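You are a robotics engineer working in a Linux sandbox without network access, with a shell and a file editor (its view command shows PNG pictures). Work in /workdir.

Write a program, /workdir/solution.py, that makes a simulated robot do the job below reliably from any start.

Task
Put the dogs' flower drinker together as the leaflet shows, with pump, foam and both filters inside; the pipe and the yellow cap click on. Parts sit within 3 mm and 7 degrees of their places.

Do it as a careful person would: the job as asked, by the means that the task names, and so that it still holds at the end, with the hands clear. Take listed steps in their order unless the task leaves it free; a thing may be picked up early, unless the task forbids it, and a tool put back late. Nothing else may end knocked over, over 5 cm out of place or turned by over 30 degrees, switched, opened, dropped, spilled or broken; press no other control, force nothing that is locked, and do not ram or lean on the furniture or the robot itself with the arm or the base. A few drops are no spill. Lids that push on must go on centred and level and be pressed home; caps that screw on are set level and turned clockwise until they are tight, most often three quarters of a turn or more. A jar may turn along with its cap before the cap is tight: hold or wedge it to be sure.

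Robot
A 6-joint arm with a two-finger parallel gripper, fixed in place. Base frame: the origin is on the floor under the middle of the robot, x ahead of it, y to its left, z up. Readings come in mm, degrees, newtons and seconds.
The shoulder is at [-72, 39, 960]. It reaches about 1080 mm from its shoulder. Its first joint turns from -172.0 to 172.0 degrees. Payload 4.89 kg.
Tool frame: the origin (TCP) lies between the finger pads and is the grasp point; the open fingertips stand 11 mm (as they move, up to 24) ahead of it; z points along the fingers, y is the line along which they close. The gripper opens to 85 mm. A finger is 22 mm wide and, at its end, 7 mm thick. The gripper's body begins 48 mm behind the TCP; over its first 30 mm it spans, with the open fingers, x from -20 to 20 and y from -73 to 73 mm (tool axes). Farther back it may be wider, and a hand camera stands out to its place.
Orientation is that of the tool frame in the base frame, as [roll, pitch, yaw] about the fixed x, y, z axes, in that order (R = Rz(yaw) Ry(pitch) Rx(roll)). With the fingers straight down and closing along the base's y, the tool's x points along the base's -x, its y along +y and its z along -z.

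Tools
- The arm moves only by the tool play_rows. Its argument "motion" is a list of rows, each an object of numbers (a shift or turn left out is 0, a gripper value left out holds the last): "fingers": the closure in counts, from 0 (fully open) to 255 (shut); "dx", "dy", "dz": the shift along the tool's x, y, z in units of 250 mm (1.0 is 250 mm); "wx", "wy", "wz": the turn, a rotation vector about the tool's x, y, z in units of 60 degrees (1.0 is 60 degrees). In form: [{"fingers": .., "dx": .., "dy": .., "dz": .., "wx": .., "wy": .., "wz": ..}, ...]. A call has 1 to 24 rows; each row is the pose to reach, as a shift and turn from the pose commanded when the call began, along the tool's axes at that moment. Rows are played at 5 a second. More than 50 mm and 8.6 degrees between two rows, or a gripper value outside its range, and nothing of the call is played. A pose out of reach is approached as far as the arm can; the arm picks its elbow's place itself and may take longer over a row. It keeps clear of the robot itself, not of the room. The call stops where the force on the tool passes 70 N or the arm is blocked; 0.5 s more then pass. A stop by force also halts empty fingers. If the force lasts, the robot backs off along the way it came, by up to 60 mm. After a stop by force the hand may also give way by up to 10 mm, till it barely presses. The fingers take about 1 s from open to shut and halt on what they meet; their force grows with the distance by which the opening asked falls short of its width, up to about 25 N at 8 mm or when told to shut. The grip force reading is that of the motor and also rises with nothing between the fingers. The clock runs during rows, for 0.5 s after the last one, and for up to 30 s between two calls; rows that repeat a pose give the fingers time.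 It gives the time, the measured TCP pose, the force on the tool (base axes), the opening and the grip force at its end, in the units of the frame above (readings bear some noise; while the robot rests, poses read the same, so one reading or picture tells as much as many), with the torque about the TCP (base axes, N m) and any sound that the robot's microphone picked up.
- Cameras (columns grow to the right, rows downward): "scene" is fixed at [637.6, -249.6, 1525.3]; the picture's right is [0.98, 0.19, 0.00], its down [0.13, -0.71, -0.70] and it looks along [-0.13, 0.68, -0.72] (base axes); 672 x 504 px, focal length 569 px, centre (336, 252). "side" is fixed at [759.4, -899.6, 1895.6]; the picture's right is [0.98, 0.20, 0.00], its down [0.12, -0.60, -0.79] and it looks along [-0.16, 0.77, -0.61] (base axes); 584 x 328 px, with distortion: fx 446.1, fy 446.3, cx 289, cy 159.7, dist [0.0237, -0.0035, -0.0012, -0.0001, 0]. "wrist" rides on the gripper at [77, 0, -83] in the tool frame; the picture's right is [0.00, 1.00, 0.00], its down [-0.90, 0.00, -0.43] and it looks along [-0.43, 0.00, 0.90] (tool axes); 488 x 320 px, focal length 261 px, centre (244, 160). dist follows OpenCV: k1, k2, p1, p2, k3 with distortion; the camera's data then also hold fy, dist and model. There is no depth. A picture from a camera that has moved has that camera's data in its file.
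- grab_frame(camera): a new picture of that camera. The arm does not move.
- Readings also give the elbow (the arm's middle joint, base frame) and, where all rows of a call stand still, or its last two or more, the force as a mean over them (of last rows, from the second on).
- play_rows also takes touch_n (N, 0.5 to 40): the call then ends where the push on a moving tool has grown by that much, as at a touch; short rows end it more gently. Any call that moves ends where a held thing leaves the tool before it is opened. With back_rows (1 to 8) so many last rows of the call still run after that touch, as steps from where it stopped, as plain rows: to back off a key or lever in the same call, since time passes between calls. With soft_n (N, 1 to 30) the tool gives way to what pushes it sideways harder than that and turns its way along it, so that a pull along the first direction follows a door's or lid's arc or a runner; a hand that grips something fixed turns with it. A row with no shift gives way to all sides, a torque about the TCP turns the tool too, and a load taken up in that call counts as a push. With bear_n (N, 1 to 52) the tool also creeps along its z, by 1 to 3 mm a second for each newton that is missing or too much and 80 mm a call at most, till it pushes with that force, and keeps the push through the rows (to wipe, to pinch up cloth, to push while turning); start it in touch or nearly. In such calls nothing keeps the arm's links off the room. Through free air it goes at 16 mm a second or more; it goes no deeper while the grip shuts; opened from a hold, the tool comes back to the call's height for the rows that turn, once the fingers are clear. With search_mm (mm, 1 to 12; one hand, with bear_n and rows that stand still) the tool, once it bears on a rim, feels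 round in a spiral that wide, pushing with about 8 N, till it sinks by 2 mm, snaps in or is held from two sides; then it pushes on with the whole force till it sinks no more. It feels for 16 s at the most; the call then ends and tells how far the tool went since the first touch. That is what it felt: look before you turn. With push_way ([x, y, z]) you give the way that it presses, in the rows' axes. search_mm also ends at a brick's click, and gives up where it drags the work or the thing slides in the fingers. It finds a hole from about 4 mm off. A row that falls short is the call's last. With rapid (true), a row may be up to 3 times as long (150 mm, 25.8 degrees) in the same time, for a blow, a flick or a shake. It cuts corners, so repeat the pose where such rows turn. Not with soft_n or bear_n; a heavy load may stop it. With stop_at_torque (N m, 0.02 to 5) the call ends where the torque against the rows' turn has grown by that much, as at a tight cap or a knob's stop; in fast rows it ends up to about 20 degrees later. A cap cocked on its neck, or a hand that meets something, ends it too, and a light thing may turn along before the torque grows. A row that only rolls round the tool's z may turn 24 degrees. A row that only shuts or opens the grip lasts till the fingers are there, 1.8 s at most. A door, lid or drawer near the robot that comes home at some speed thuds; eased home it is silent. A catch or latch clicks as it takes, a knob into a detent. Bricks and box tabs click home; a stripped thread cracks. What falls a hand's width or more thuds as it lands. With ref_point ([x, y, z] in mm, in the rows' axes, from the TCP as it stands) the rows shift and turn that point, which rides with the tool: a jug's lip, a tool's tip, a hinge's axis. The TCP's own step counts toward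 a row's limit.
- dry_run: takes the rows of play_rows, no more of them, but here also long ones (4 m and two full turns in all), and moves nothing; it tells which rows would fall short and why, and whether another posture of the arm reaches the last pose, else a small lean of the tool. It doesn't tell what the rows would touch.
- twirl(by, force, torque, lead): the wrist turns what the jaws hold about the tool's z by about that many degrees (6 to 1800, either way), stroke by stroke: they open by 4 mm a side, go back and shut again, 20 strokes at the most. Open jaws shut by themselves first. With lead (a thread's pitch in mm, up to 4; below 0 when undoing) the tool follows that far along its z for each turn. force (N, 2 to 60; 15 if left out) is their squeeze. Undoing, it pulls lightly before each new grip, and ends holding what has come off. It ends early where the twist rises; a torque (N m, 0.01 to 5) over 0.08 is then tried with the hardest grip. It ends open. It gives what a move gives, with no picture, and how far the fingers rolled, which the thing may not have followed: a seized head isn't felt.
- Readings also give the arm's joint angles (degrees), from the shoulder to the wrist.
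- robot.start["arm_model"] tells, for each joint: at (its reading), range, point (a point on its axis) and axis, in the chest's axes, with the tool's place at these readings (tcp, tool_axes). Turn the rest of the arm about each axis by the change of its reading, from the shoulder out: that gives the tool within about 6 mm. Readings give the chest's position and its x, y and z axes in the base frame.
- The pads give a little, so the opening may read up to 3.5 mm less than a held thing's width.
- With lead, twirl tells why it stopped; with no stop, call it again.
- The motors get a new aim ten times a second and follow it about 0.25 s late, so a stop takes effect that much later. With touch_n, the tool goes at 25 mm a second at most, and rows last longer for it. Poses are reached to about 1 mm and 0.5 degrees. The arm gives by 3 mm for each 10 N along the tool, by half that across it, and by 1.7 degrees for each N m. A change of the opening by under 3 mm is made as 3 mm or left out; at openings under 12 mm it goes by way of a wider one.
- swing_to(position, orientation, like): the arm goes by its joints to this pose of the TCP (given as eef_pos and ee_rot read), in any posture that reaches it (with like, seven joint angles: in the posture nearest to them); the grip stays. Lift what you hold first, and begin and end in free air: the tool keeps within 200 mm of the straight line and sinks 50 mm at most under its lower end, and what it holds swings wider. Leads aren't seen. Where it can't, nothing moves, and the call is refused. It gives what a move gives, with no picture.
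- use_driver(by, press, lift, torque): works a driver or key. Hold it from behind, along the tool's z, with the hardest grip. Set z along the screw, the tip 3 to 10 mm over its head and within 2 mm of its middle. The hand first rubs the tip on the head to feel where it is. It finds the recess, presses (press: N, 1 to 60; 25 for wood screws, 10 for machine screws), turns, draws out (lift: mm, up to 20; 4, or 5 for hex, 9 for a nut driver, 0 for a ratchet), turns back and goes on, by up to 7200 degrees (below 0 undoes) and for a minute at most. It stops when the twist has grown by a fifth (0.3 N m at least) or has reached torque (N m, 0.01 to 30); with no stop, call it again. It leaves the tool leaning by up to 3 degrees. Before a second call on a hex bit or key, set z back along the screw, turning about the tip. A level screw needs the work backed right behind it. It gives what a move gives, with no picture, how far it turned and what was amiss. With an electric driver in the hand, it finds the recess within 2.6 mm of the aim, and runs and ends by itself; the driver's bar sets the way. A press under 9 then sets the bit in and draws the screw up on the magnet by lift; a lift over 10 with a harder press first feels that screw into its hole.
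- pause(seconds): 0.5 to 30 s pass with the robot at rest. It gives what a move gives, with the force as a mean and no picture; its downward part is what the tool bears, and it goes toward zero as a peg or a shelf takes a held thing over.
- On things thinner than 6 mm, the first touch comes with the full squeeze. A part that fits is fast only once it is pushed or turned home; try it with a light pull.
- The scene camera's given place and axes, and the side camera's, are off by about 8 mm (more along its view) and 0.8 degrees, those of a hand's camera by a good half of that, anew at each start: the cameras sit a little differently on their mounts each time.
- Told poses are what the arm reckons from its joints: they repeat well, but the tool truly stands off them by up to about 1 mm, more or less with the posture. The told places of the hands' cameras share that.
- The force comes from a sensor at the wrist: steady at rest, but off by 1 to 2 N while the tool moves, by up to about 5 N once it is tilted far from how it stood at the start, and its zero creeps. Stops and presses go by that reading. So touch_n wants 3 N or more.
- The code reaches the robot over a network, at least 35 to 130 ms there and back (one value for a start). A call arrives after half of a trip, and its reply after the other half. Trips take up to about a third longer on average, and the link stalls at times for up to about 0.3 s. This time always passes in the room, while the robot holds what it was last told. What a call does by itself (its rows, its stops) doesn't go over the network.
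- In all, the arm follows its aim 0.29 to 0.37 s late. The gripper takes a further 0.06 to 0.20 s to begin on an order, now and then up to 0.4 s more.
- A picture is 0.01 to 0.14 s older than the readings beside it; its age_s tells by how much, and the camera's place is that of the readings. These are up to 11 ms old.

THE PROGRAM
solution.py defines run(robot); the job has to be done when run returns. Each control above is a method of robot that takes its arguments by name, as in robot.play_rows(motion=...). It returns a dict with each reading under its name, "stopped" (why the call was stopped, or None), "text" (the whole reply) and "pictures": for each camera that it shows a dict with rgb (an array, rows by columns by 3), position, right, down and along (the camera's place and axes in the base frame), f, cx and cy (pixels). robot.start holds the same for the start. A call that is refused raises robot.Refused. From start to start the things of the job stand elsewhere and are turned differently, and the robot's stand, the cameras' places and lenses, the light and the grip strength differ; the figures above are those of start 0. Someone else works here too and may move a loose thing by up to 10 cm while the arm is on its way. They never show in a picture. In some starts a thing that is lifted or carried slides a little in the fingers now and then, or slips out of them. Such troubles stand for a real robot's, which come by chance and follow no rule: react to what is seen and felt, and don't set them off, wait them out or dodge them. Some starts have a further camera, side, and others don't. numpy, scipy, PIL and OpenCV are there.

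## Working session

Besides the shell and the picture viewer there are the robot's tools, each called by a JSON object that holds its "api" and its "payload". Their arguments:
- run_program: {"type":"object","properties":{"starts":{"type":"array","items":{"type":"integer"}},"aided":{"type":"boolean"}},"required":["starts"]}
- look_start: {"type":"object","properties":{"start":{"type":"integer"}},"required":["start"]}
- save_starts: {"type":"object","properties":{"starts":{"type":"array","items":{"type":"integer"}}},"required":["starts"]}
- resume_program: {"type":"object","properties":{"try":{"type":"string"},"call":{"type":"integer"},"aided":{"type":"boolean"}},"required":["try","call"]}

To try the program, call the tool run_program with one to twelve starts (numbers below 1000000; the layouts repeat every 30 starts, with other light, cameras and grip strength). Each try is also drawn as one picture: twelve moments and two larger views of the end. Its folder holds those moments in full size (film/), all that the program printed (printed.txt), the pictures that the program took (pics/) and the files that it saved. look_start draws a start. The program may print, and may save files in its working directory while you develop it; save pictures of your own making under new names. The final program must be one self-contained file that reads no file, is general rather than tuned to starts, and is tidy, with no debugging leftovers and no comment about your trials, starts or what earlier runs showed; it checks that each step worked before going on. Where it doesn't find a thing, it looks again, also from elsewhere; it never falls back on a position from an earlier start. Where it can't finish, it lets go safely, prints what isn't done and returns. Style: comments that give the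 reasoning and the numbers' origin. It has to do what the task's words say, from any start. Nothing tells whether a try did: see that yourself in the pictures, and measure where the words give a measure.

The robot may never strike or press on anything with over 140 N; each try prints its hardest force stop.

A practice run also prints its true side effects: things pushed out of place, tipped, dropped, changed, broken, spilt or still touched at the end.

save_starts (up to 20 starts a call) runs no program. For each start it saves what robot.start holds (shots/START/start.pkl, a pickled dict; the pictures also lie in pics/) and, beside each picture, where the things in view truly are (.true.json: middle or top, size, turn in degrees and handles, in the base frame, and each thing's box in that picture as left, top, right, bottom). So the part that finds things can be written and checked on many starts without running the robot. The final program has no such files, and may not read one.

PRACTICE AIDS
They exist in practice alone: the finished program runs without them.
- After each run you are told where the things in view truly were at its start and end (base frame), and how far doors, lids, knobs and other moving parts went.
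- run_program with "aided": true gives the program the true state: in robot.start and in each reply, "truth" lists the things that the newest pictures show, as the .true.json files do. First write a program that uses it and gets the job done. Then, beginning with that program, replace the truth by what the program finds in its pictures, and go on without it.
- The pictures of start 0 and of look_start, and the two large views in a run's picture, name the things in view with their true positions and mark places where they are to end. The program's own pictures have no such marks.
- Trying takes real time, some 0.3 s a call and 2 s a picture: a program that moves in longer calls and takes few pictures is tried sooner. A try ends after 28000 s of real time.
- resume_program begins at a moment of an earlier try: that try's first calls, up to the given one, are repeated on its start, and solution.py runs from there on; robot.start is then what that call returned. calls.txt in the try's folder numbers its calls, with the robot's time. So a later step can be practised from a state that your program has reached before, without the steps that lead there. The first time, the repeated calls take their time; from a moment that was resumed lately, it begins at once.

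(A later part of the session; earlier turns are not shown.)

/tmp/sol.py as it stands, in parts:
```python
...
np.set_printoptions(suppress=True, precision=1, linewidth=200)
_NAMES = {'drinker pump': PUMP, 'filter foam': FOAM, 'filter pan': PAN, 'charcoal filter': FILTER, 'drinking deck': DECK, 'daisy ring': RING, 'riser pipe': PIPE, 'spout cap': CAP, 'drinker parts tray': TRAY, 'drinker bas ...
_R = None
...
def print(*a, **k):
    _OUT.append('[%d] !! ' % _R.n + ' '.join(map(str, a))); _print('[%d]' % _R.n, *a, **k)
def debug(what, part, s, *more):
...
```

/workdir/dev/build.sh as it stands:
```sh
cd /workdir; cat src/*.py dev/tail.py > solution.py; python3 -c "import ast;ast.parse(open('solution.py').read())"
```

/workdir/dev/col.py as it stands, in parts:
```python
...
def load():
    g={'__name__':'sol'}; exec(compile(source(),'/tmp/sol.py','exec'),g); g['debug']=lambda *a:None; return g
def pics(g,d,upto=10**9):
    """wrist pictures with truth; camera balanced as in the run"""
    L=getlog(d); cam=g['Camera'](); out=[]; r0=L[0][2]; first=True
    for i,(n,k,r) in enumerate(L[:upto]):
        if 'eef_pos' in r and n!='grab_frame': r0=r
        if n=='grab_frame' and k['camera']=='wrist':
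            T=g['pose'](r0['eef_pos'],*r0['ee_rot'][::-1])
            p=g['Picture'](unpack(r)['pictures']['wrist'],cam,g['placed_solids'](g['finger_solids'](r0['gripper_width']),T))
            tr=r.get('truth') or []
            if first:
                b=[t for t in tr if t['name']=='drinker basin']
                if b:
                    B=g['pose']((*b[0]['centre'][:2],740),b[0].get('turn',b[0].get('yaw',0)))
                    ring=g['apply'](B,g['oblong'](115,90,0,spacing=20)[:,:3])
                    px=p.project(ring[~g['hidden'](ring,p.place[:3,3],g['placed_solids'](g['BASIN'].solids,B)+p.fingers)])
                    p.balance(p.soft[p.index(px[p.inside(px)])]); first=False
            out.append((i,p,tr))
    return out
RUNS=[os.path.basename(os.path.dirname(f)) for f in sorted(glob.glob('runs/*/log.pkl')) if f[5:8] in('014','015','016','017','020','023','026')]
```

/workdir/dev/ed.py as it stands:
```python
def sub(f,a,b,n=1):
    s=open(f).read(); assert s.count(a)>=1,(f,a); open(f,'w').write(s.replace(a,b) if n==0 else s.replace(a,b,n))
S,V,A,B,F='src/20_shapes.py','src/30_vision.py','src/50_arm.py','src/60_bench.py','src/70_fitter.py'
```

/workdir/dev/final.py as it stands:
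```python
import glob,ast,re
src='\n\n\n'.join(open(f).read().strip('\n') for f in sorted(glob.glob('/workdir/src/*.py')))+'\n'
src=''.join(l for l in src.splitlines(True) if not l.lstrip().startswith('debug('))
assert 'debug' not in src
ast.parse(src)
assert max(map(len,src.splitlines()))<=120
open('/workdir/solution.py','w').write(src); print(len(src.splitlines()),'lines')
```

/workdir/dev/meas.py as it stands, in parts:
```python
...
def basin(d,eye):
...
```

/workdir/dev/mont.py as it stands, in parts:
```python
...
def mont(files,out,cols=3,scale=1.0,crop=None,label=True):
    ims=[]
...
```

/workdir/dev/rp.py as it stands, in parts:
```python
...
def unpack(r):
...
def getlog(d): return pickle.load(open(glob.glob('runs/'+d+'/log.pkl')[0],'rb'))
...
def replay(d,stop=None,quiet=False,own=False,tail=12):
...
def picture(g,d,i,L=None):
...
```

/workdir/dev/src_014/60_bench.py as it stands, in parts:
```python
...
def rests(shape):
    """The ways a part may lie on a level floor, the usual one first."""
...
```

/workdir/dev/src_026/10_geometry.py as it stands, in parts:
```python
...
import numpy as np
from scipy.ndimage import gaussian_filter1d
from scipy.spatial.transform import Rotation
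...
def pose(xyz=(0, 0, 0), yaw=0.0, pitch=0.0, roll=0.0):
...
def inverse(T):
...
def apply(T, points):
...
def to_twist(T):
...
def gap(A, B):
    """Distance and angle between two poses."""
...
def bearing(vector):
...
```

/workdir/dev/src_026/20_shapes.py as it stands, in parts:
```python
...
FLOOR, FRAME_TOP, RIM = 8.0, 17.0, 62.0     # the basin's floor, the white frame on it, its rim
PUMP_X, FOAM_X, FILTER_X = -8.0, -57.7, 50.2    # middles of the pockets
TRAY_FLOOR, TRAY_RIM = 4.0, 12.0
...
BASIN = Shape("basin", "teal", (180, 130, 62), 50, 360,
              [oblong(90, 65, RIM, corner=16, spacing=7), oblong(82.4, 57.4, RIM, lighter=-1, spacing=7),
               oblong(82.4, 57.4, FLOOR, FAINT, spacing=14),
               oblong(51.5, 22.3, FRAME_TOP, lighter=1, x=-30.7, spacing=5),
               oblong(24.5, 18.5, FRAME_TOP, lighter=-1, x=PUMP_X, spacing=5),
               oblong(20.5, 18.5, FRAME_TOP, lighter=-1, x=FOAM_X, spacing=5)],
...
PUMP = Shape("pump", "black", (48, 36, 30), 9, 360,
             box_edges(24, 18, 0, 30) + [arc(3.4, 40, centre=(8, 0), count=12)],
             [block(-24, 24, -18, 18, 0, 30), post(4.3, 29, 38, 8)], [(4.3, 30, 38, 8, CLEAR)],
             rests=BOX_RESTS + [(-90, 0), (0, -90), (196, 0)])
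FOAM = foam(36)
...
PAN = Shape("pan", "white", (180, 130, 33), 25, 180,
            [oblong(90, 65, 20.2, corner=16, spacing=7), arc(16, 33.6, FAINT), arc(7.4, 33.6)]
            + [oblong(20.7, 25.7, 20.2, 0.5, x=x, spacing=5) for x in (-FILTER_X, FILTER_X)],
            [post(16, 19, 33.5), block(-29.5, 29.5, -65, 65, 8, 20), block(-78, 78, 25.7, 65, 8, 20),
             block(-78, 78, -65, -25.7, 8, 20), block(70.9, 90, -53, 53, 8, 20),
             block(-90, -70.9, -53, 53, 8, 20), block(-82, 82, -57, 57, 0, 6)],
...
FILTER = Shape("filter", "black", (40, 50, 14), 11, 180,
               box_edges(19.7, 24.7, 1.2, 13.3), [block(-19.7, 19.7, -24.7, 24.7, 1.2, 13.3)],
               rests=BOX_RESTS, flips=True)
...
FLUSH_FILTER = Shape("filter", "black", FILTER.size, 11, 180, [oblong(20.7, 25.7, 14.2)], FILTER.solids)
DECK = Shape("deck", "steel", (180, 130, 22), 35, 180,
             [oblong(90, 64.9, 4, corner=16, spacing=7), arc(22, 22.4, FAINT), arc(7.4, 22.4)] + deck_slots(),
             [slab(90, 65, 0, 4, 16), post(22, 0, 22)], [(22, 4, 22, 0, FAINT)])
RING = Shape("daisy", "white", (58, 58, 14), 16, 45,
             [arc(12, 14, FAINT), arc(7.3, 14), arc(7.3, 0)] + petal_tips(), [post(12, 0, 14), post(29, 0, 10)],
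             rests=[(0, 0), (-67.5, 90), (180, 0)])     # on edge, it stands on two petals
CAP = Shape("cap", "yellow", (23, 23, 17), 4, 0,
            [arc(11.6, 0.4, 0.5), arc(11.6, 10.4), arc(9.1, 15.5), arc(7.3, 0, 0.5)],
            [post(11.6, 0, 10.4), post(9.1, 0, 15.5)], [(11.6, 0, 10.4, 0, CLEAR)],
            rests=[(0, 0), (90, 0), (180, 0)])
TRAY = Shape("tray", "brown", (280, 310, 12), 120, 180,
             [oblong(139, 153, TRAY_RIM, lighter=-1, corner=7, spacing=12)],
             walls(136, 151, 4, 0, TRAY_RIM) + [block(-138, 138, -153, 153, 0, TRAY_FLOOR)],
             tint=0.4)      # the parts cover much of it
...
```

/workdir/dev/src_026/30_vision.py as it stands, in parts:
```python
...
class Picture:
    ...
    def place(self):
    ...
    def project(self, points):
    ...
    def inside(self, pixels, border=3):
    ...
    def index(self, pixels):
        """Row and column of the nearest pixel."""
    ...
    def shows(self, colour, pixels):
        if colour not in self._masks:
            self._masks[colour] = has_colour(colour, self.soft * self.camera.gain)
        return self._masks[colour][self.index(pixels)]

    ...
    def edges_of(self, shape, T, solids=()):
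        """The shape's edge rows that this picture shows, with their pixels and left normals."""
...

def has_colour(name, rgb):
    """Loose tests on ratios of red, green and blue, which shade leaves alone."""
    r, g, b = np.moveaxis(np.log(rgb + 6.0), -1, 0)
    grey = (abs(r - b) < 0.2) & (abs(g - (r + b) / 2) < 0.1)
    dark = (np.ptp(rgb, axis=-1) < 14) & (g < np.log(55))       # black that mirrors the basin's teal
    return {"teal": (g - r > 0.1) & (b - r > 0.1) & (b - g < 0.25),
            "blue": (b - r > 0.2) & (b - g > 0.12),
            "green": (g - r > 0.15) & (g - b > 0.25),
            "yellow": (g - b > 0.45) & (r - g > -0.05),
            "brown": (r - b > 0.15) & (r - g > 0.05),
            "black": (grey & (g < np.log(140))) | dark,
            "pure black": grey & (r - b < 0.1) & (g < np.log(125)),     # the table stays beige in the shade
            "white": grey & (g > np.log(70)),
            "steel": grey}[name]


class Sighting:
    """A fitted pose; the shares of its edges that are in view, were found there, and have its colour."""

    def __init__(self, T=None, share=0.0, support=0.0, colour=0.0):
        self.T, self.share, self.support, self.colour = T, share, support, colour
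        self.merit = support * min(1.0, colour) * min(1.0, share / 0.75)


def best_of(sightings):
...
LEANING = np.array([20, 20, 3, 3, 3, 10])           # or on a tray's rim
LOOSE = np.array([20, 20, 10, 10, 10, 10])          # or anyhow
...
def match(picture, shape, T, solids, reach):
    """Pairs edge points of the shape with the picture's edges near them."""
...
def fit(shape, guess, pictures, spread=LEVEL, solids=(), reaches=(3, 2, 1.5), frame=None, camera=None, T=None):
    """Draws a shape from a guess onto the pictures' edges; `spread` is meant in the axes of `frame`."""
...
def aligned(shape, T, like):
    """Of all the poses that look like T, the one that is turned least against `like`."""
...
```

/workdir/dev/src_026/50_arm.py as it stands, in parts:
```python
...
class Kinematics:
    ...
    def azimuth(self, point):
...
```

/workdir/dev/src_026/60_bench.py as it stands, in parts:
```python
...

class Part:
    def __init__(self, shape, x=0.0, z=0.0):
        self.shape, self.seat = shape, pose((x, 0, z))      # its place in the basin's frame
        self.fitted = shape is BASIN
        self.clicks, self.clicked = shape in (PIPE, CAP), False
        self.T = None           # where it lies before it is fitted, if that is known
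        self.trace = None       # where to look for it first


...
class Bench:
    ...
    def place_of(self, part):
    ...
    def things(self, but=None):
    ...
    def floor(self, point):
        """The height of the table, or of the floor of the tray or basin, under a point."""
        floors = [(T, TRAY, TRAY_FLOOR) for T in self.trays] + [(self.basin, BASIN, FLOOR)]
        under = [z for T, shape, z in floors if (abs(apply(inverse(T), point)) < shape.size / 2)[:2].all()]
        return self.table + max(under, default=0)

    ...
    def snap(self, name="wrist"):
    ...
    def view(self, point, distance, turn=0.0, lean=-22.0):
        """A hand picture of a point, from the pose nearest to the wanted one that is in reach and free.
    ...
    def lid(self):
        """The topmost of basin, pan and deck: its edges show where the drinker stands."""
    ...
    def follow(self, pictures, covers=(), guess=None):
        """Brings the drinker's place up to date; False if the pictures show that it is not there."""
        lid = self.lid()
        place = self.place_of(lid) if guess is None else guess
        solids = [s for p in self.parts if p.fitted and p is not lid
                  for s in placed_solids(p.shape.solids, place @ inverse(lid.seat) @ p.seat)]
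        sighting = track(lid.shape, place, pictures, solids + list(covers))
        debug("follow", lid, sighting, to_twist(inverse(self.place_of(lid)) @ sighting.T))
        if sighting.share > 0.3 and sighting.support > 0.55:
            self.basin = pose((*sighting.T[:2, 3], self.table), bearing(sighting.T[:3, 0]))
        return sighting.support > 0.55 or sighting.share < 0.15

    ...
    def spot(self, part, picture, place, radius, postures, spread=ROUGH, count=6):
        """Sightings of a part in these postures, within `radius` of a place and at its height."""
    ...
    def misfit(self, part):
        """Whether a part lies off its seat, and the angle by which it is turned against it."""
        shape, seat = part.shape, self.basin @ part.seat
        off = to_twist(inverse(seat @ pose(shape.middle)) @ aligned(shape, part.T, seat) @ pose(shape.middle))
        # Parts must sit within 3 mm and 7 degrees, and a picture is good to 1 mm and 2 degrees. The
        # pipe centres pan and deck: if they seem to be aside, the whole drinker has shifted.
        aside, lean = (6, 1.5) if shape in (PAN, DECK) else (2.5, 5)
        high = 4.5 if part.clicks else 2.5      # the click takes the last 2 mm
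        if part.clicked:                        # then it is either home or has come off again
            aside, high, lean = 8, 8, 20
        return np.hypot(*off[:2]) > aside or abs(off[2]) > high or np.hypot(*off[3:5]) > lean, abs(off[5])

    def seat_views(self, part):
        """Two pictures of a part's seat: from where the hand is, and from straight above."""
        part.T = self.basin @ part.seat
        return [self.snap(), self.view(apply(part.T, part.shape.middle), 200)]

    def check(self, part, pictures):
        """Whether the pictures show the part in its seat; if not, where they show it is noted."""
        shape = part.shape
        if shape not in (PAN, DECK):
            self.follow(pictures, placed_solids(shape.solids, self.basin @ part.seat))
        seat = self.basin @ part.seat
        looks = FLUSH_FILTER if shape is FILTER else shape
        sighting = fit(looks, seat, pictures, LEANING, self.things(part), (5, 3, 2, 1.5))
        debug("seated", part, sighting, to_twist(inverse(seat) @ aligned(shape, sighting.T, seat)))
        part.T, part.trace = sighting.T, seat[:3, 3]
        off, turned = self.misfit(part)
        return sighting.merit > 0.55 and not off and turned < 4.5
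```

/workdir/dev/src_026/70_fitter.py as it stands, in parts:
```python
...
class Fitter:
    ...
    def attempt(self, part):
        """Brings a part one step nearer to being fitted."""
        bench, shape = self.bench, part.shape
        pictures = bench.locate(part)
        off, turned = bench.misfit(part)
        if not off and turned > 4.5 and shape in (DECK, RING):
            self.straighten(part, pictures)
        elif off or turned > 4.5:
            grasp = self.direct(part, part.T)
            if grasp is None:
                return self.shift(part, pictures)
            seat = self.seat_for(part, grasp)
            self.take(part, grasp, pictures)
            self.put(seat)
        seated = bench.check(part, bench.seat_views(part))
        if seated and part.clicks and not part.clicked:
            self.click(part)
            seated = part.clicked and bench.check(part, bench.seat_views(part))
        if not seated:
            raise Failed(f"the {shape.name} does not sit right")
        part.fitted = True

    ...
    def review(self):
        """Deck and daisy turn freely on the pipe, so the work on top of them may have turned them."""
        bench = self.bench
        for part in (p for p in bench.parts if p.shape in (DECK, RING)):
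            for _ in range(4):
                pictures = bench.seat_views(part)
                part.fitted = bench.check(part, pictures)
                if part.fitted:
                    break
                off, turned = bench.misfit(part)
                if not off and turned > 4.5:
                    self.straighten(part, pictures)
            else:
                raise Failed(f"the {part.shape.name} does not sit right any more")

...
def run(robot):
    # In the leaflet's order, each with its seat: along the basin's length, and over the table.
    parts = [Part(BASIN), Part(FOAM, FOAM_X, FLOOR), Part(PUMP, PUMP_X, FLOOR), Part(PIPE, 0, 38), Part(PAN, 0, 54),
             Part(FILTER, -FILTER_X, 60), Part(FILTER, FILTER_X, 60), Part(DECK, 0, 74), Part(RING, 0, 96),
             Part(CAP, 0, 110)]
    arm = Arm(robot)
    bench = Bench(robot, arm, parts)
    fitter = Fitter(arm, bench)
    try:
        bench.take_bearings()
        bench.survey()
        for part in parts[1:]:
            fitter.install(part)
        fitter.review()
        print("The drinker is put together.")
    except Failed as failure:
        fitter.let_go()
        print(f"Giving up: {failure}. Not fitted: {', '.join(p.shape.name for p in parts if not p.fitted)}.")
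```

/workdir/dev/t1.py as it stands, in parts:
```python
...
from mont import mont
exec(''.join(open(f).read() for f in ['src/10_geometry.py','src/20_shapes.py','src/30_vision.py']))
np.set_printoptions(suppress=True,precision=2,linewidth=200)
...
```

View /workdir/v/a.png

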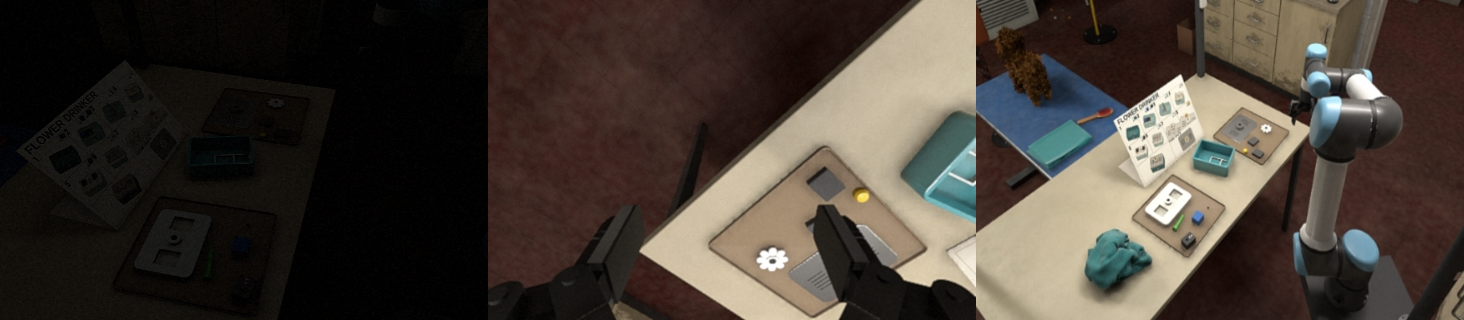

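```bash
cd /workdir && export OMP_NUM_THREADS=1 && cat > /tmp/b.py <<'EOF'
import sys; sys.path[:0]=['dev']
from col import *
n=0; out=[]
for f in sorted(glob.glob('runs/*/log.pkl')):
    d=f.split('/')[1]
    try: L=getlog(d)
    except Exception as e: continue
    v=[]
    for i,e in enumerate(L):
        try:
            for k,p in (e[2].get('pictures') or {}).items():
                im=cv2.imdecode(p['rgb'],1); v.append((np.percentile(im[::4,::4,1],90),i,k,p.get('age_s'))); n+=1
        except Exception: pass
    if v: out.append((min(v),np.median([a[0] for a in v]),d,max(a[3] or 0 for a in v)))
print(n); 
for o in sorted(out)[:8]: print(o)
print(max(o[3] for o in out))
EOF
python3 /tmp/b.py
```

```text
4274
((np.float64(105.0), 136, 'wrist', 0.051), np.float64(134.0), '017_start7', 0.103)
((np.float64(106.0), 98, 'wrist', 0.054), np.float64(154.0), '020_start7', 0.103)
((np.float64(107.0), 96, 'wrist', 0.043), np.float64(170.0), '016_start6', 0.09)
((np.float64(111.0), 135, 'wrist', 0.048), np.float64(152.0), '012_start16', 0.107)
((np.float64(113.0), 126, 'wrist', 0.041), np.float64(151.0), '011_start16', 0.107)
((np.float64(113.0), 230, 'wrist', 0.103), np.float64(167.5), '026_start36', 0.111)
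((np.float64(114.0), 109, 'wrist', 0.046), np.float64(164.0), '023_start30', 0.052)
((np.float64(115.0), 95, 'wrist', 0.045), np.float64(153.0), '016_start13', 0.053)
0.142
```

{"api": "look_start", "payload": {"start": 258}}

```text
time_s: 0.0
eef_pos: [621.7, 26.8, 1018.5]
ee_rot: [180.0, 0.0, -180.0]
contact_force: [0.0, 0.0, 0.0]
ft_torque: [0.0, 0.0, 0.0]
gripper_width: 85.1
grasp_force: 0.2
joint angles: [-11.1, 9.8, 0.0, 97.7, 107.5, 90.0, -11.1]
elbow: [132.0, -6.9, 1379.1]
chest position: [-0.1, -0.1, 960.1]
chest axes: [[1.0, 0.0002, 0.0], [-0.0002, 1.0, 0.0], [0.0, 0.0, 1.0]]
pictures: runs/031_start258/pics/000_scene.png, runs/031_start258/pics/000_wrist.png, runs/031_start258/pics/000_side.png
```

```bash
cd /workdir && export OMP_NUM_THREADS=1 && cat > /tmp/b.py <<'EOF'
import sys; sys.path[:0]=['dev']
from col import *
import json
g=load(); res=[]
def measure(name,pic,tr):
    p=g['Picture'](pic,g['Camera']())
    b=[t for t in tr if t['name']=='drinker basin'][0]
    c=np.array([*b['centre'][:2],740.])
    pts=c+np.stack(np.meshgrid(np.arange(-450,451,10),np.arange(-450,451,10),[0]),-1).reshape(-1,3)
    px=p.project(pts); px=px[p.inside(px)]
    v=np.log(p.soft[p.index(px)]*p.camera.gain+6); rb=v[:,0]-v[:,2]; gm=v[:,1]-(v[:,0]+v[:,2])/2
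    ok=(gm>0.035)&(gm<0.11)&(v[:,1]>np.log(105))&(p.soft[p.index(px)].max(1)<245)&(rb>-.1)&(rb<.5)
    if ok.sum()>50: res.append((np.percentile(rb[ok],95)-np.percentile(rb[ok],50),np.percentile(rb[ok],[5,50,95]).round(2),name,np.asarray(pic['rgb'])))
for s in sorted(map(int,os.listdir('shots'))):
    st=pickle.load(open(f'shots/{s}/start.pkl','rb'))
    measure(s,st['pictures']['scene'],json.load(open(f'shots/{s}/pics/000_scene.true.json'))['things'])
for d in RUNS:
    if d[:3] in('023','026'):
        r=unpack(getlog(d)[0][2]); measure(d,r['pictures']['scene'],r['truth'])
res.sort(key=lambda r:-r[0])
for r in res[:12]: print(round(r[0],2),r[1],r[2])
print(np.median([r[0] for r in res]))
mont([cv2.resize(r[3][...,::-1],(366,275)) for r in res[:12]],'v/a.png',4)
EOF
python3 /tmp/b.py
```

```text
0.2 [-0.   0.1  0.3] 258
0.16 [0.  0.1 0.3] 026_start36
0.15 [-0.1  0.1  0.3] 22
0.14 [-0.   0.1  0.3] 900312
0.13 [0.  0.1 0.3] 218
0.13 [0.  0.1 0.3] 12
0.13 [-0.   0.1  0.3] 026_start43
0.13 [-0.   0.1  0.3] 223
0.12 [0.  0.1 0.3] 249
0.12 [0.  0.2 0.3] 026_start35
0.12 [0.  0.1 0.3] 239
0.12 [0.  0.1 0.3] 236
0.0774231163516509
```

View /workdir/v/a.png

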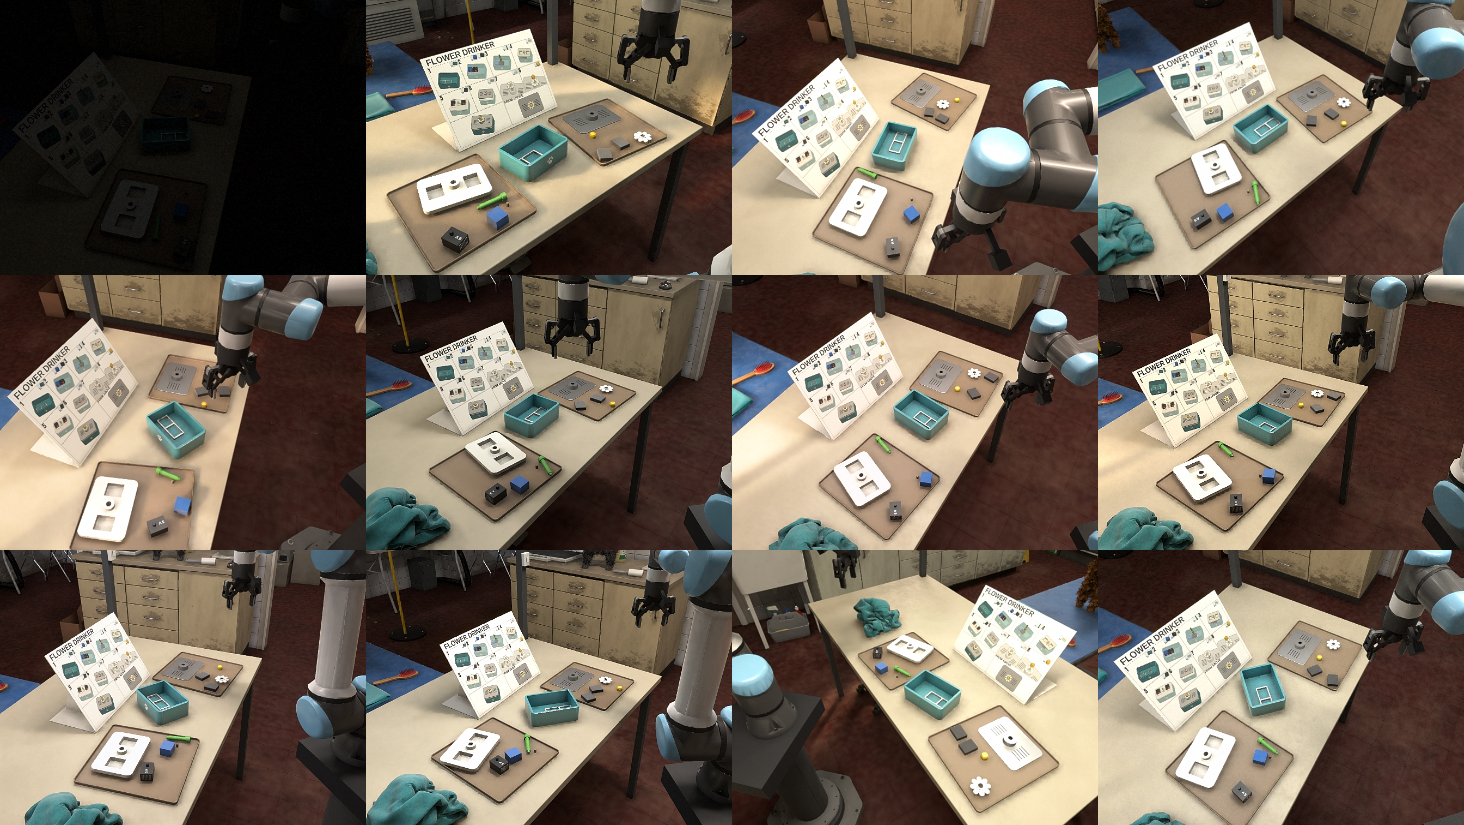

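```bash
cd /workdir && export OMP_NUM_THREADS=1 && cat > /tmp/b.py <<'EOF'
import sys; sys.path[:0]=['dev']
from col import *
from scipy.ndimage import percentile_filter
g=load(); np.set_printoptions(precision=2)
for d in ('026_start36','026_start35','026_start43','026_start45','026_start37','023_start33','020_start13'):
  out=[]
  for i,p,tr in pics(g,d,160):
    r,gg,b=np.moveaxis(np.log(p.soft*p.camera.gain+6),-1,0); w=r-b
    small=(w*(r-gg<0.25))[::8,::8]
    A=[cv2.resize(percentile_filter(small,q,size=sz),tuple(p.extent)) for q,sz in ((70,15),(80,19))]
    for t in tr:
        if t['name']=='charcoal filter' and t['centre'][2]<752:
            pts=np.array(t['centre'],float)+(0,0,6)+np.array([g['towards'](a)*11 for a in range(0,360,45)]); px=p.project(pts)
            if p.inside(px).all() and not g['hidden'](pts,p.place[:3,3],p.fingers).any():
                out.append((np.percentile(w[p.index(px)],70),*[a[p.index(px)].mean() for a in A]))
  out=np.array(out); print(d,len(out),'filter',np.percentile(out[:,0],[0,50,100]),*[('around',np.percentile(out[:,k],[0,50,100]),'diff',np.percentile(out[:,k]-out[:,0],[0,10,50])) for k in (1,2)])
  if d=='026_start36': print(out[np.argsort(out[:,2]-out[:,0])[:8]].T)
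EOF
python3 /tmp/b.py
```

```text
026_start36 28 filter [0.08 0.13 0.21] ('around', array([0.24, 0.32, 0.38]), 'diff', array([0.12, 0.14, 0.18])) ('around', array([0.27, 0.33, 0.45]), 'diff', array([0.15, 0.16, 0.19]))
[[0.12 0.17 0.19 0.13 0.1  0.1  0.13 0.13]
 [0.24 0.31 0.33 0.29 0.24 0.24 0.27 0.27]
 [0.27 0.32 0.35 0.3  0.27 0.27 0.3  0.29]]
026_start35 21 filter [0.   0.06 0.12] ('around', array([0.12, 0.35, 0.38]), 'diff', array([-0.  ,  0.23,  0.29])) ('around', array([0.17, 0.37, 0.39]), 'diff', array([0.05, 0.26, 0.31]))
026_start43 9 filter [-0.06  0.01  0.07] ('around', array([0.22, 0.26, 0.33]), 'diff', array([0.2 , 0.21, 0.28])) ('around', array([0.22, 0.29, 0.33]), 'diff', array([0.21, 0.22, 0.29]))
026_start45 16 filter [-0.02 -0.01  0.01] ('around', array([0.22, 0.28, 0.29]), 'diff', array([0.2 , 0.23, 0.28])) ('around', array([0.24, 0.29, 0.3 ]), 'diff', array([0.24, 0.24, 0.3 ]))
026_start37 15 filter [-0.06 -0.05 -0.01] ('around', array([0.21, 0.25, 0.27]), 'diff', array([0.24, 0.25, 0.3 ])) ('around', array([0.21, 0.25, 0.28]), 'diff', array([0.24, 0.26, 0.3 ]))
023_start33 3 filter [0.03 0.05 0.06] ('around', array([0.33, 0.33, 0.33]), 'diff', array([0.27, 0.27, 0.28])) ('around', array([0.33, 0.34, 0.34]), 'diff', array([0.28, 0.28, 0.28]))
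020_start13 8 filter [-0.    0.01  0.05] ('around', array([0.22, 0.25, 0.33]), 'diff', array([0.21, 0.21, 0.25])) ('around', array([0.24, 0.26, 0.33]), 'diff', array([0.22, 0.22, 0.26]))
```

```bash
cd /workdir && export OMP_NUM_THREADS=1 && cat > /tmp/e.py <<'EOF'
import sys; sys.path[:0]=['dev']
from ed import *
G='src/10_geometry.py'
sub(G,"from scipy.ndimage import gaussian_filter1d","from scipy.ndimage import gaussian_filter1d, percentile_filter")
sub(V,"""    grey = (abs(r - b) < 0.2) & (abs(g - (r + b) / 2) < 0.1)
""","""    # Sunlight warms a patch of the table, and there a grey thing is only less warm than what lies round it
    # (within 75 pixels, and leaving out the red carpet). A tray is warmer than grey by 0.15 at least.
    around = percentile_filter(((r - b) * (r - g < 0.25))[::8, ::8], 80, size=19)
    limit = (cv2.resize(around, r.shape[::-1]) - 0.14).clip(0.1, 0.3)
    grey = (r - b > -0.25) & (r - b < limit.clip(0.2)) & (abs(g - (r + b) / 2) < 0.1)
""")
sub(V,"grey & (r - b < 0.1) & (g < np.log(125))","grey & (r - b < limit) & (g < np.log(125))")
EOF
python3 /tmp/e.py
cat > dev/ev_col.py <<'EOF'
import sys; sys.path[:0]=['dev']
from col import *
import time
def old_fn():
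    s=open('dev/src_026/30_vision.py').read(); a=s.index('def has_colour'); b=s.index('class Sighting'); h={'np':np,'cv2':cv2}; exec(s[a:b],h); return h['has_colour']
for d in sys.argv[1:]:
    L=getlog(d); grabs=[i for i,e in enumerate(L) if e[0]=='grab_frame' and e[1]['camera']=='wrist']
    g=replay(d,stop=grabs[8],quiet=True); bench=g['bench']; G=g['has_colour'].__globals__; new=G['has_colour']
    F=[p for p in bench.parts if p.shape is g['FILTER']]
    for f in F: f.T=None
    res={0:[],1:[]}
    for i in grabs[:34:2]:
        tr=L[i][2]['truth']; fs=[np.array(t['centre']) for t in tr if t['name']=='charcoal filter']
        if any(f[2]>752 for f in fs): break
        for k,fn in enumerate((old_fn(),new)):
            G['has_colour']=fn; p=picture(g,d,i,L); eye,sight=p.place[:3,3],p.place[:3,2]
            c=eye+sight*(744-eye[2])/sight[2]
            found=bench.spot(F[0],p,c,300,g['FILTER'].rests[:1],count=8)+bench.spot(F[0],p,c,300,g['FILTER'].rests[1:],g['LOOSE'],2)
            mids=[g['apply'](s.T,g['FILTER'].middle) for s in found]
            vis=[f for f in fs if p.edges_of(g['FILTER'],g['pose'](f-(0,0,7)))[3]>.85]
            true=[max([s.merit for s,m in zip(found,mids) if np.linalg.norm(m-f)<5],default=0) for f in vis]
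            false=max([s.merit for s,m in zip(found,mids) if all(np.linalg.norm(m-f)>30 for f in fs)],default=0)
            res[k].append((true,false))
    for k in res: print(d,'new' if k else 'old','true',' '.join('%.2f'%t for r in res[k] for t in r[0]),'| false',' '.join('%.2f'%r[1] for r in res[k] if r[1]>.4),flush=True)
EOF
(python3 dev/ev_col.py 026_start36 026_start35 026_start43 020_start13 > /tmp/o1 2>&1 &); python3 dev/ev_col.py 026_start45 026_start37 023_start31 026_start47 >/tmp/o2 2>&1; sleep 45; grep -v '^->' /tmp/o1 /tmp/o2 | cut -d: -f2-
```

```text
026_start36 old true 0.99 1.00 0.00 0.00 0.92 0.00 | false 0.62 0.41 0.41 0.74 0.67 0.52 0.77 0.49
026_start36 new true 0.99 1.00 0.85 0.87 0.93 0.86 | false 0.59 0.41 0.45 0.56 0.74 0.68 0.51 0.66 0.49
026_start35 old true 0.99 0.99 0.99 1.00 1.00 0.99 0.97 0.98 0.98 0.95 0.98 | false 0.71 0.44 0.71 0.56 0.57 0.52
026_start35 new true 0.99 0.99 0.99 1.00 1.00 0.99 0.97 0.98 0.98 0.94 0.98 | false 0.60 0.56 0.71 0.55 0.49 0.52
026_start43 old true 1.00 1.00 1.00 0.98 | false 0.73 0.43 0.76 0.56 0.76 0.90 0.74 0.48 0.58
026_start43 new true 1.00 1.00 1.00 0.98 | false 0.58 0.47 0.43 0.74 0.56 0.89 0.89 0.67 0.44 0.58
020_start13 old true 1.00 1.00 0.91 1.00 | false 0.42 0.46 0.59 0.42 0.78 0.63 0.81 0.80 0.69 0.67
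020_start13 new true 1.00 1.00 0.91 1.00 | false 0.42 0.59 0.42 0.74 0.63 0.81 0.69 0.69 0.67
026_start45 old true 1.00 0.97 1.00 1.00 1.00 1.00 0.92 1.00 | false 0.62 0.57 0.51 0.50 0.78 0.75 0.66 0.55 0.77
026_start45 new true 1.00 0.97 1.00 1.00 1.00 1.00 0.92 1.00 | false 0.61 0.57 0.51 0.47 0.78 0.75 0.66 0.57 0.74
026_start37 old true 1.00 0.98 0.97 0.96 0.97 | false 0.54 0.68 0.73 0.64 0.55 0.64 0.93
026_start37 new true 1.00 0.98 0.97 0.96 0.97 | false 0.54 0.66 0.81 0.64 0.55 0.64 0.93
023_start31 old true 0.94 0.00 0.99 0.96 0.95 0.98 0.97 | false 0.61 0.60 0.41 0.76 0.64 0.51 0.74
023_start31 new true 0.94 0.00 0.99 0.96 0.95 0.98 0.97 | false 0.60 0.76 0.63 0.51 0.74
026_start47 old true 0.96 1.00 0.95 1.00 0.99 1.00 0.98 | false 0.62 0.62 0.68 0.74 0.57
026_start47 new true 0.96 1.00 0.95 1.00 0.99 1.00 0.98 | false 0.62 0.62 0.67 0.70 0.57
```

```bash
cd /workdir && export OMP_NUM_THREADS=1 && cat > /tmp/b.py <<'EOF'
import glob,re,numpy as np,collections
np.set_printoptions(precision=2,suppress=True,linewidth=200)
D=collections.defaultdict(list)
for f in sorted(glob.glob('runs/0*/debug.txt')):
    if f[5:8]<'016': continue
    for l in open(f):
        m=re.match(r'\[(\d+)\] seated (\w+) m([\d.]+) s([\d.]+) c([\d.]+) v([\d.]+) at \[(.*?)\] err \[(.*?)\] tilt (\d+)/(\d+) \[(.*?)\]',l)
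        if m:
            err=np.array(m[8].split(),float); off=np.array(m[11].split(),float)
            D[m[2]].append((float(m[3]),float(m[4]),int(m[9]),np.hypot(*off[3:5]),abs(off[5]),f[5:].split('/')[0],int(m[1]),err))
for k,v in D.items():
    good=np.array([r[:5] for r in v if r[2]<=2 or r[2]>=178])
    print(k,len(v),'support',np.percentile(good[:,1],[0,5,20,50]),'merit',np.percentile(good[:,0],[0,5,20,50]),'lean',np.percentile(good[:,3],[50,95,100]),'yaw',np.percentile(good[:,4],[50,90,100]))
    for r in v:
        if 2<r[2]<178: print('     tilted',r[:3],round(r[3],1),r[5:7])
EOF
python3 /tmp/b.py; grep -h "down foam" runs/02[036]*/debug.txt | awk '{print $0}' | cut -c1-70 | grep -E "\-[3-9]\.[0-9] +-?[0-9.]+ +-?[0-9.]+ +-?[0-9.]+\]" | head -20
```

```text
foam 39 support [0.85 0.86 0.92 0.94] merit [0.85 0.86 0.92 0.94] lean [1.63 2.47 3.61] yaw [0.2  0.33 0.8 ]
     tilted (0.73, 0.73, 14) 3.3 ('026_start47', 39)
pump 38 support [0.42 0.81 0.88 0.92] merit [0.42 0.81 0.88 0.92] lean [0.78 2.34 2.82] yaw [0.2 0.5 1.6]
pipe 41 support [0.6  0.69 0.76 0.82] merit [0.6  0.69 0.76 0.82] lean [0.45 0.99 2.16] yaw [0. 0. 0.]
pan 36 support [0.83 0.89 0.92 0.96] merit [0.83 0.89 0.92 0.96] lean [0.32 0.6  0.73] yaw [0.1 0.3 0.7]
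filter 69 support [0.87 1.   1.   1.  ] merit [0.87 1.   1.   1.  ] lean [0.5  1.05 2.  ] yaw [0.  0.1 0.2]
deck 61 support [0.9  0.94 0.96 0.98] merit [0.9  0.94 0.96 0.98] lean [0.36 0.67 0.92] yaw [0.1 0.6 1.7]
daisy 64 support [0.81 0.86 0.88 0.92] merit [0.77 0.79 0.84 0.89] lean [0.71 1.31 2.51] yaw [0.5  2.95 9.5 ]
cap 30 support [0.73 0.74 0.8  0.88] merit [0.73 0.74 0.8  0.88] lean [0.64 1.42 1.52] yaw [0. 0. 0.]
[32] down foam [-0.4  0.  -8.4  0.1 -0.1  0.2] -0.2  True
[32] down foam [-0.6  0.3 -8.7 -0.1 -0.1  0.1] 0.4  True
```

```bash
cd /workdir && export OMP_NUM_THREADS=1 && cat > /tmp/e.py <<'EOF'
import sys; sys.path[:0]=['dev']
from ed import *
sub(B,'''        """The height of the table, or of the floor of the tray or basin, under a point."""
        floors = [(T, TRAY, TRAY_FLOOR) for T in self.trays] + [(self.basin, BASIN, FLOOR)]
        under = [z for T, shape, z in floors if (abs(apply(inverse(T), point)) < shape.size / 2)[:2].all()]
''','''        """The height of what lies under a point: the table, a tray's floor, or the deepest floor left in the drinker."""
        depth = {BASIN: FLOOR, PAN: POCKET_FLOOR, DECK: DECK_TOP}[self.lid().shape]
        floors = [(T, TRAY.size[:2] / 2, TRAY_FLOOR) for T in self.trays] + [(self.basin, (82, 57), depth)]
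        under = [z for T, halves, z in floors if (abs(apply(inverse(T), point)[:2]) < halves).all()]
''')
sub(S,'''PUMP_X, FOAM_X''','''POCKET_FLOOR, DECK_TOP = 60.0, 78.0         # where the filters lie in the fitted pan; the fitted deck's top
PUMP_X, FOAM_X''')
sub(F,'''Part(FILTER, -FILTER_X, 60), Part(FILTER, FILTER_X, 60), Part(DECK, 0, 74), Part(RING, 0, 96),
             Part(CAP, 0, 110)]''','''Part(FILTER, -FILTER_X, POCKET_FLOOR), Part(FILTER, FILTER_X, POCKET_FLOOR), Part(DECK, 0, 74),
             Part(RING, 0, 96), Part(CAP, 0, 110)]''')
sub(B,'''            self.basin = pose((*sighting.T[:2, 3], self.table), bearing(sighting.T[:3, 0]))
        return sighting''','''            # The deck turns freely on the pipe, so it tells the basin's turn only when all has been moved.
            stayed = lid.shape is DECK and gap(sighting.T, self.basin)[0] < lid.seat[2, 3] + 0
            self.basin = pose((*sighting.T[:2, 3], self.table), bearing((self.basin if stayed else sighting.T)[:3, 0]))
        return sighting''')
sub(B,"gap(sighting.T, self.basin)[0] < lid.seat[2, 3] + 0","gap(sighting.T, self.place_of(lid))[0] < 5")
sub(B,'''        """Whether a part lies off its seat, and the angle by which it is turned against it."""''','''        """Whether a part lies off its seat, and whether it is turned against it."""''')
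sub(B,"> lean, abs(off[5])\n","> lean, abs(off[5]) > 4\n")
sub(B,'''        looks = FLUSH_FILTER if shape is FILTER else shape
        sighting = fit(looks, seat, pictures, LEANING, self.things(part), (5, 3, 2, 1.5))
''','''        things, reaches = self.things(part), (5, 3, 2, 1.5)
        sighting = fit(FLUSH_FILTER if shape is FILTER else shape, seat, pictures, LEANING, things, reaches)
        if shape in (FOAM, PUMP, FILTER):
            # With one edge caught on its pocket's rim, a part looks much the same from above.
            caught = [seat @ pose((0, 0, 4.5), 0, *slant) for slant in ((14, 0), (-14, 0), (0, 14), (0, -14))]
            rival = best_of(fit(shape, T, pictures, LOOSE, things, reaches) for T in caught)
            debug("rival", part, rival, to_twist(inverse(seat) @ aligned(shape, rival.T, seat)))
            sighting = rival if rival.support > sighting.support + 0.08 else sighting
''')
sub(B,'''        off, turned = self.misfit(part)
        return sighting.merit > 0.55 and not off and turned < 4.5''','''        return sighting.merit > 0.55 and not any(self.misfit(part))''')
sub(F,"if not off and turned > 4.5 and shape in (DECK, RING):","if turned and not off and shape in (DECK, RING):")
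sub(F,"elif off or turned > 4.5:","elif off or turned:")
sub(F,"if not off and turned > 4.5:","if turned and not off:")
EOF
python3 /tmp/e.py; python3 dev/final.py
cat > /tmp/b.py <<'EOF'
import sys; sys.path[:0]=['dev']
from rp import *
for d in sys.argv[1:]:
    g=replay(d,tail=0,quiet=True) if False else None
    import io,contextlib
    with contextlib.redirect_stdout(io.StringIO()) as o: g=replay(d,tail=400)
    print(d,o.getvalue().split('\n')[0],g['_R'].n)
    for l in g['_OUT']:
        if 'rival' in l or 'seated f' in l or 'seated pump' in l or '!!' in l: print('   ',l[:48],l[l.find('tilt'):])
EOF
(python3 /tmp/b.py 026_start47 026_start48 > /tmp/o1 2>&1 &) ; python3 /tmp/b.py 026_start46 026_start35 >/tmp/o2 2>&1; cat /tmp/o1 /tmp/o2
```

```text
026_start47 [39] Trying again: the foam does not sit right. 45
    [39] rival foam m0.87 s0.87 c1.32 v1.00 at [614. tilt 14/7 [-1.1 -1.   6.3 -2.6 -6.4 -0.5]
    [39] seated foam m0.87 s0.87 c1.32 v1.00 at [614 tilt 14/7 [-1.1 -1.   6.3 -2.6 -6.4 -0.5]
    [39] !! Trying again: the foam does not sit righ .
026_start48 [202] The drinker is put together. 202
    [36] rival foam m0.87 s0.87 c1.42 v1.00 at [705. tilt 0/8 [-2.1 -0.1  1.2  0.7  8.   0.1]
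    [36] seated foam m0.97 s0.97 c1.43 v1.00 at [705 tilt 0/2 [-0.5 -0.3  1.1  0.1  1.7  0.1]
    [57] rival pump m0.80 s0.80 c1.35 v1.00 at [726. tilt 0/19 [-4.7  0.2  4.6  0.4 18.7  0.5]
    [57] seated pump m0.97 s0.97 c1.40 v1.00 at [726 tilt 0/0 [ 0.2 -0.1  1.2 -0.2 -0.   0.5]
    [112] rival filter m0.95 s0.95 c1.41 v1.00 at [7 tilt 0/4 [-0.2 -1.4  4.4 -3.8 -2.  -0. ]
    [112] seated filter m0.98 s0.98 c1.43 v1.00 at [ tilt 0/1 [ 0.  -0.1  0.1 -0.1  0.5  0. ]
    [130] rival filter m0.87 s0.87 c1.42 v0.78 at [7 tilt 0/15 [-0.3  0.7  5.8 -1.1 15.2 -0.5]
    [130] seated filter m1.00 s1.00 c1.43 v1.00 at [ tilt 0/1 [-0.1 -0.1  0.9 -0.4 -0.3 -0. ]
    [202] !! The drinker is put together. .
026_start46 [207] The drinker is put together. 207
    [37] rival foam m0.68 s0.68 c1.24 v1.00 at [550. tilt 0/20 [  5.3  -0.7   5.3  -1.7 -20.2   0.2]
    [37] seated foam m0.93 s0.93 c1.43 v1.00 at [548 tilt 0/2 [-1.7 -0.3  1.3 -0.7  1.8  0.2]
    [55] rival pump m0.68 s0.68 c1.36 v1.00 at [596. tilt 0/22 [  5.1   0.4   4.4   0.8 -21.6  -0.1]
    [55] seated pump m0.89 s0.89 c1.41 v1.00 at [596 tilt 0/1 [ 0.   0.4 -0.   0.4 -1.   0.1]
    [127] rival filter m0.84 s0.84 c1.32 v1.00 at [5 tilt 0/8 [-1.2 -1.5  8.2 -7.7  1.6  0.1]
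    [127] seated filter m1.00 s1.00 c1.43 v1.00 at [ tilt 0/1 [-0.3 -0.2 -0.  -0.1  1.1  0.2]
    [145] rival filter m0.74 s0.74 c1.43 v1.00 at [6 tilt 0/16 [-1.7 -0.3  6.6 -0.2 16.3 -0. ]
    [145] seated filter m1.00 s1.00 c1.43 v0.85 at [ tilt 0/1 [ 0.6 -0.1 -0.7  0.4 -0.5 -0.1]
    [207] !! The drinker is put together. .
026_start35 [200] The drinker is put together. 200
    [37] rival foam m0.82 s0.82 c1.42 v0.99 at [556. tilt 0/11 [  3.    0.8   1.3   1.7 -10.8   0.4]
    [37] seated foam m0.94 s0.94 c1.41 v1.00 at [557 tilt 0/1 [-1.2 -0.2  0.7 -0.3  1.3  0.6]
    [54] rival pump m0.70 s0.70 c1.42 v1.00 at [552. tilt 0/17 [-3.7 -0.7  2.7 -1.1 16.8 -0.8]
    [54] seated pump m0.89 s0.89 c1.42 v1.00 at [552 tilt 0/0 [ 0.1 -0.3  0.5  0.   0.2  0. ]
    [111] rival filter m0.96 s0.96 c1.43 v1.00 at [5 tilt 0/7 [ 0.5  0.6  3.  -1.  -6.5 -0.3]
    [111] seated filter m1.00 s1.00 c1.43 v1.00 at [ tilt 0/0 [ 0.1 -0.1  0.  -0.3 -0.2 -0. ]
    [129] rival filter m0.97 s0.97 c1.43 v1.00 at [5 tilt 0/5 [ 0.3 -1.   2.6 -1.2 -5.1  0.1]
    [129] seated filter m1.00 s1.00 c1.43 v1.00 at [ tilt 0/1 [ 0.2 -0.1 -0.2 -0.5 -0.3  0. ]
    [200] !! The drinker is put together. .Traceback (most recent call last):
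  File "/workdir/dev/final.py", line 6, in <module>
    assert max(map(len,src.splitlines()))<=120
           ^^^^^^^^^^^^^^^^^^^^^^^^^^^^^^^^^^^
AssertionError
```

```bash
cd /workdir && export OMP_NUM_THREADS=1 && cat > /tmp/e.py <<'EOF'
import sys; sys.path[:0]=['dev']
from ed import *
sub(B,'''"""The height of what lies under a point: the table, a tray's floor, or the deepest floor left in the drinker."""''','''"""The height of what lies under a point: the table, a tray's floor, or the drinker's lowest open floor."""''')
sub(B,'''        """Two pictures of a part's seat: from where the hand is, and from straight above."""
        part.T = self.basin @ part.seat
        return [self.snap(), self.view(apply(part.T, part.shape.middle), 200)]
''','''        """Pictures of a part's seat: from where the hand is, from straight above and, of a pocket, from its side."""
        part.T = self.basin @ part.seat
        middle = apply(part.T, part.shape.middle)
        pictures = [self.snap(), self.view(middle, 200)]
        if part.shape in POCKETED:
            across = wrap(bearing(self.basin[:3, 1]) - self.arm.kinematics.azimuth(middle), 180)
            pictures.append(self.view(middle, 200, across, 5))
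        return pictures
''')
sub(B,"        if shape in (FOAM, PUMP, FILTER):\n            # With one edge","        if shape in POCKETED:\n            # With one edge")
sub(B,'''class Part:
''','''POCKETED = (FOAM, PUMP, FILTER)     # all other parts are centred by the pipe


class Part:
''')
EOF
python3 /tmp/e.py; python3 dev/final.py; sh dev/build.sh
cat > dev/judge.py <<'EOF'
"""judge from logs: python3 dev/judge.py 032"""
import sys,glob,pickle,numpy as np
def wrap(a,p): return (a+p/2)%p-p/2
def judge(tr):
    b=[t for t in tr if t['name']=='drinker basin'][0]; y=np.radians(b['yaw']); R=np.array([[np.cos(y),np.sin(y),0],[-np.sin(y),np.cos(y),0],[0,0,1]])
    W={'drinker pump':((-8,768),360),'filter foam':((-57.7,763),180),'filter pan':((0,810),180),'charcoal filter':((50.2,806),180),'drinking deck':((0,825),180),'daisy ring':((0,843),45),'riser pipe':((0,818),0),'spout cap':((0,859),0)}
    out=[]
    for t in tr:
        if t['name'] in W:
            (x,z),per=W[t['name']]; p=R@(np.array(t['centre'])-(*b['centre'][:2],0))
            if 'charcoal' in t['name']: x*=np.sign(p[0])
            out.append((t['name'].split()[-1],np.linalg.norm(p-(x,0,z)),abs(wrap(t['yaw']-b['yaw'],per)) if per else 0,t.get('tilt',0)))
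    return out
if __name__=='__main__':
  for f in sorted(glob.glob('runs/%s_*/log.pkl'%sys.argv[1])):
    L=pickle.load(open(f,'rb')); seen={}
    for n,k,r in L:
        if n=='grab_frame' and any(t['name']=='drinker basin' for t in r.get('truth') or []):
            for j,o in enumerate(judge(r['truth'])):
                if o[1]<15: seen[o[0]]=o
    print(f.split('/')[1],len(seen),' '.join('%s %.1f/%d/%d'%o for o in seen.values()))
EOF
python3 dev/judge.py 026
```

```text
1698 lines
026_start33 8 foam 1.1/0/0 pump 1.0/0/0 pipe 1.0/0/0 pan 1.0/0/0 filter 1.4/0/0 deck 1.0/0/0 ring 1.0/0/0 cap 1.0/0/0
026_start35 8 foam 0.6/0/0 pump 0.8/1/0 pipe 0.0/0/0 pan 1.0/0/0 filter 1.2/1/0 deck 1.0/2/0 ring 1.0/1/0 cap 0.0/0/0
026_start36 4 foam 0.3/1/0 pump 0.6/1/0 pipe 1.0/0/0 pan 0.0/0/0
026_start37 8 foam 0.8/0/0 pump 1.9/0/0 pipe 1.4/0/0 pan 1.4/0/0 filter 1.9/0/0 deck 2.2/0/0 ring 2.2/2/0 cap 1.4/0/0
026_start41 8 foam 0.5/0/0 pump 0.9/1/0 pipe 1.0/0/0 pan 1.4/0/0 filter 1.3/0/0 deck 1.4/2/0 ring 0.0/2/0 cap 1.0/0/0
026_start42 8 foam 0.5/0/0 pump 0.9/0/0 pipe 1.0/0/0 pan 1.4/0/0 filter 1.1/1/0 deck 1.4/0/0 ring 1.4/1/0 cap 1.0/0/0
026_start43 8 foam 1.0/0/0 pump 0.9/0/0 pipe 1.4/0/0 pan 1.4/0/0 filter 1.6/1/0 deck 1.0/0/0 ring 1.4/0/0 cap 1.4/0/0
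026_start44 8 foam 0.5/0/0 pump 0.6/0/0 pipe 0.0/0/0 pan 0.0/0/0 filter 0.9/0/0 deck 1.0/0/0 ring 0.0/1/0 cap 0.0/0/0
026_start45 8 foam 1.3/0/0 pump 1.0/0/0 pipe 1.0/0/0 pan 1.0/0/0 filter 1.8/0/0 deck 1.4/0/0 ring 1.4/0/0 cap 1.0/0/0
026_start46 8 foam 1.4/0/0 pump 0.6/0/0 pipe 1.4/0/0 pan 1.0/1/0 filter 0.6/0/0 deck 1.0/0/0 ring 1.0/1/0 cap 1.4/0/0
026_start47 8 foam 4.1/0/14 pump 1.3/0/0 pipe 1.4/0/0 pan 1.4/0/0 filter 2.0/0/0 deck 1.4/2/0 ring 1.4/5/0 cap 1.4/0/0
026_start48 8 foam 1.4/0/0 pump 0.5/1/0 pipe 0.0/0/0 pan 1.0/0/0 filter 0.9/0/0 deck 1.0/1/0 ring 0.0/4/0 cap 0.0/0/0
```

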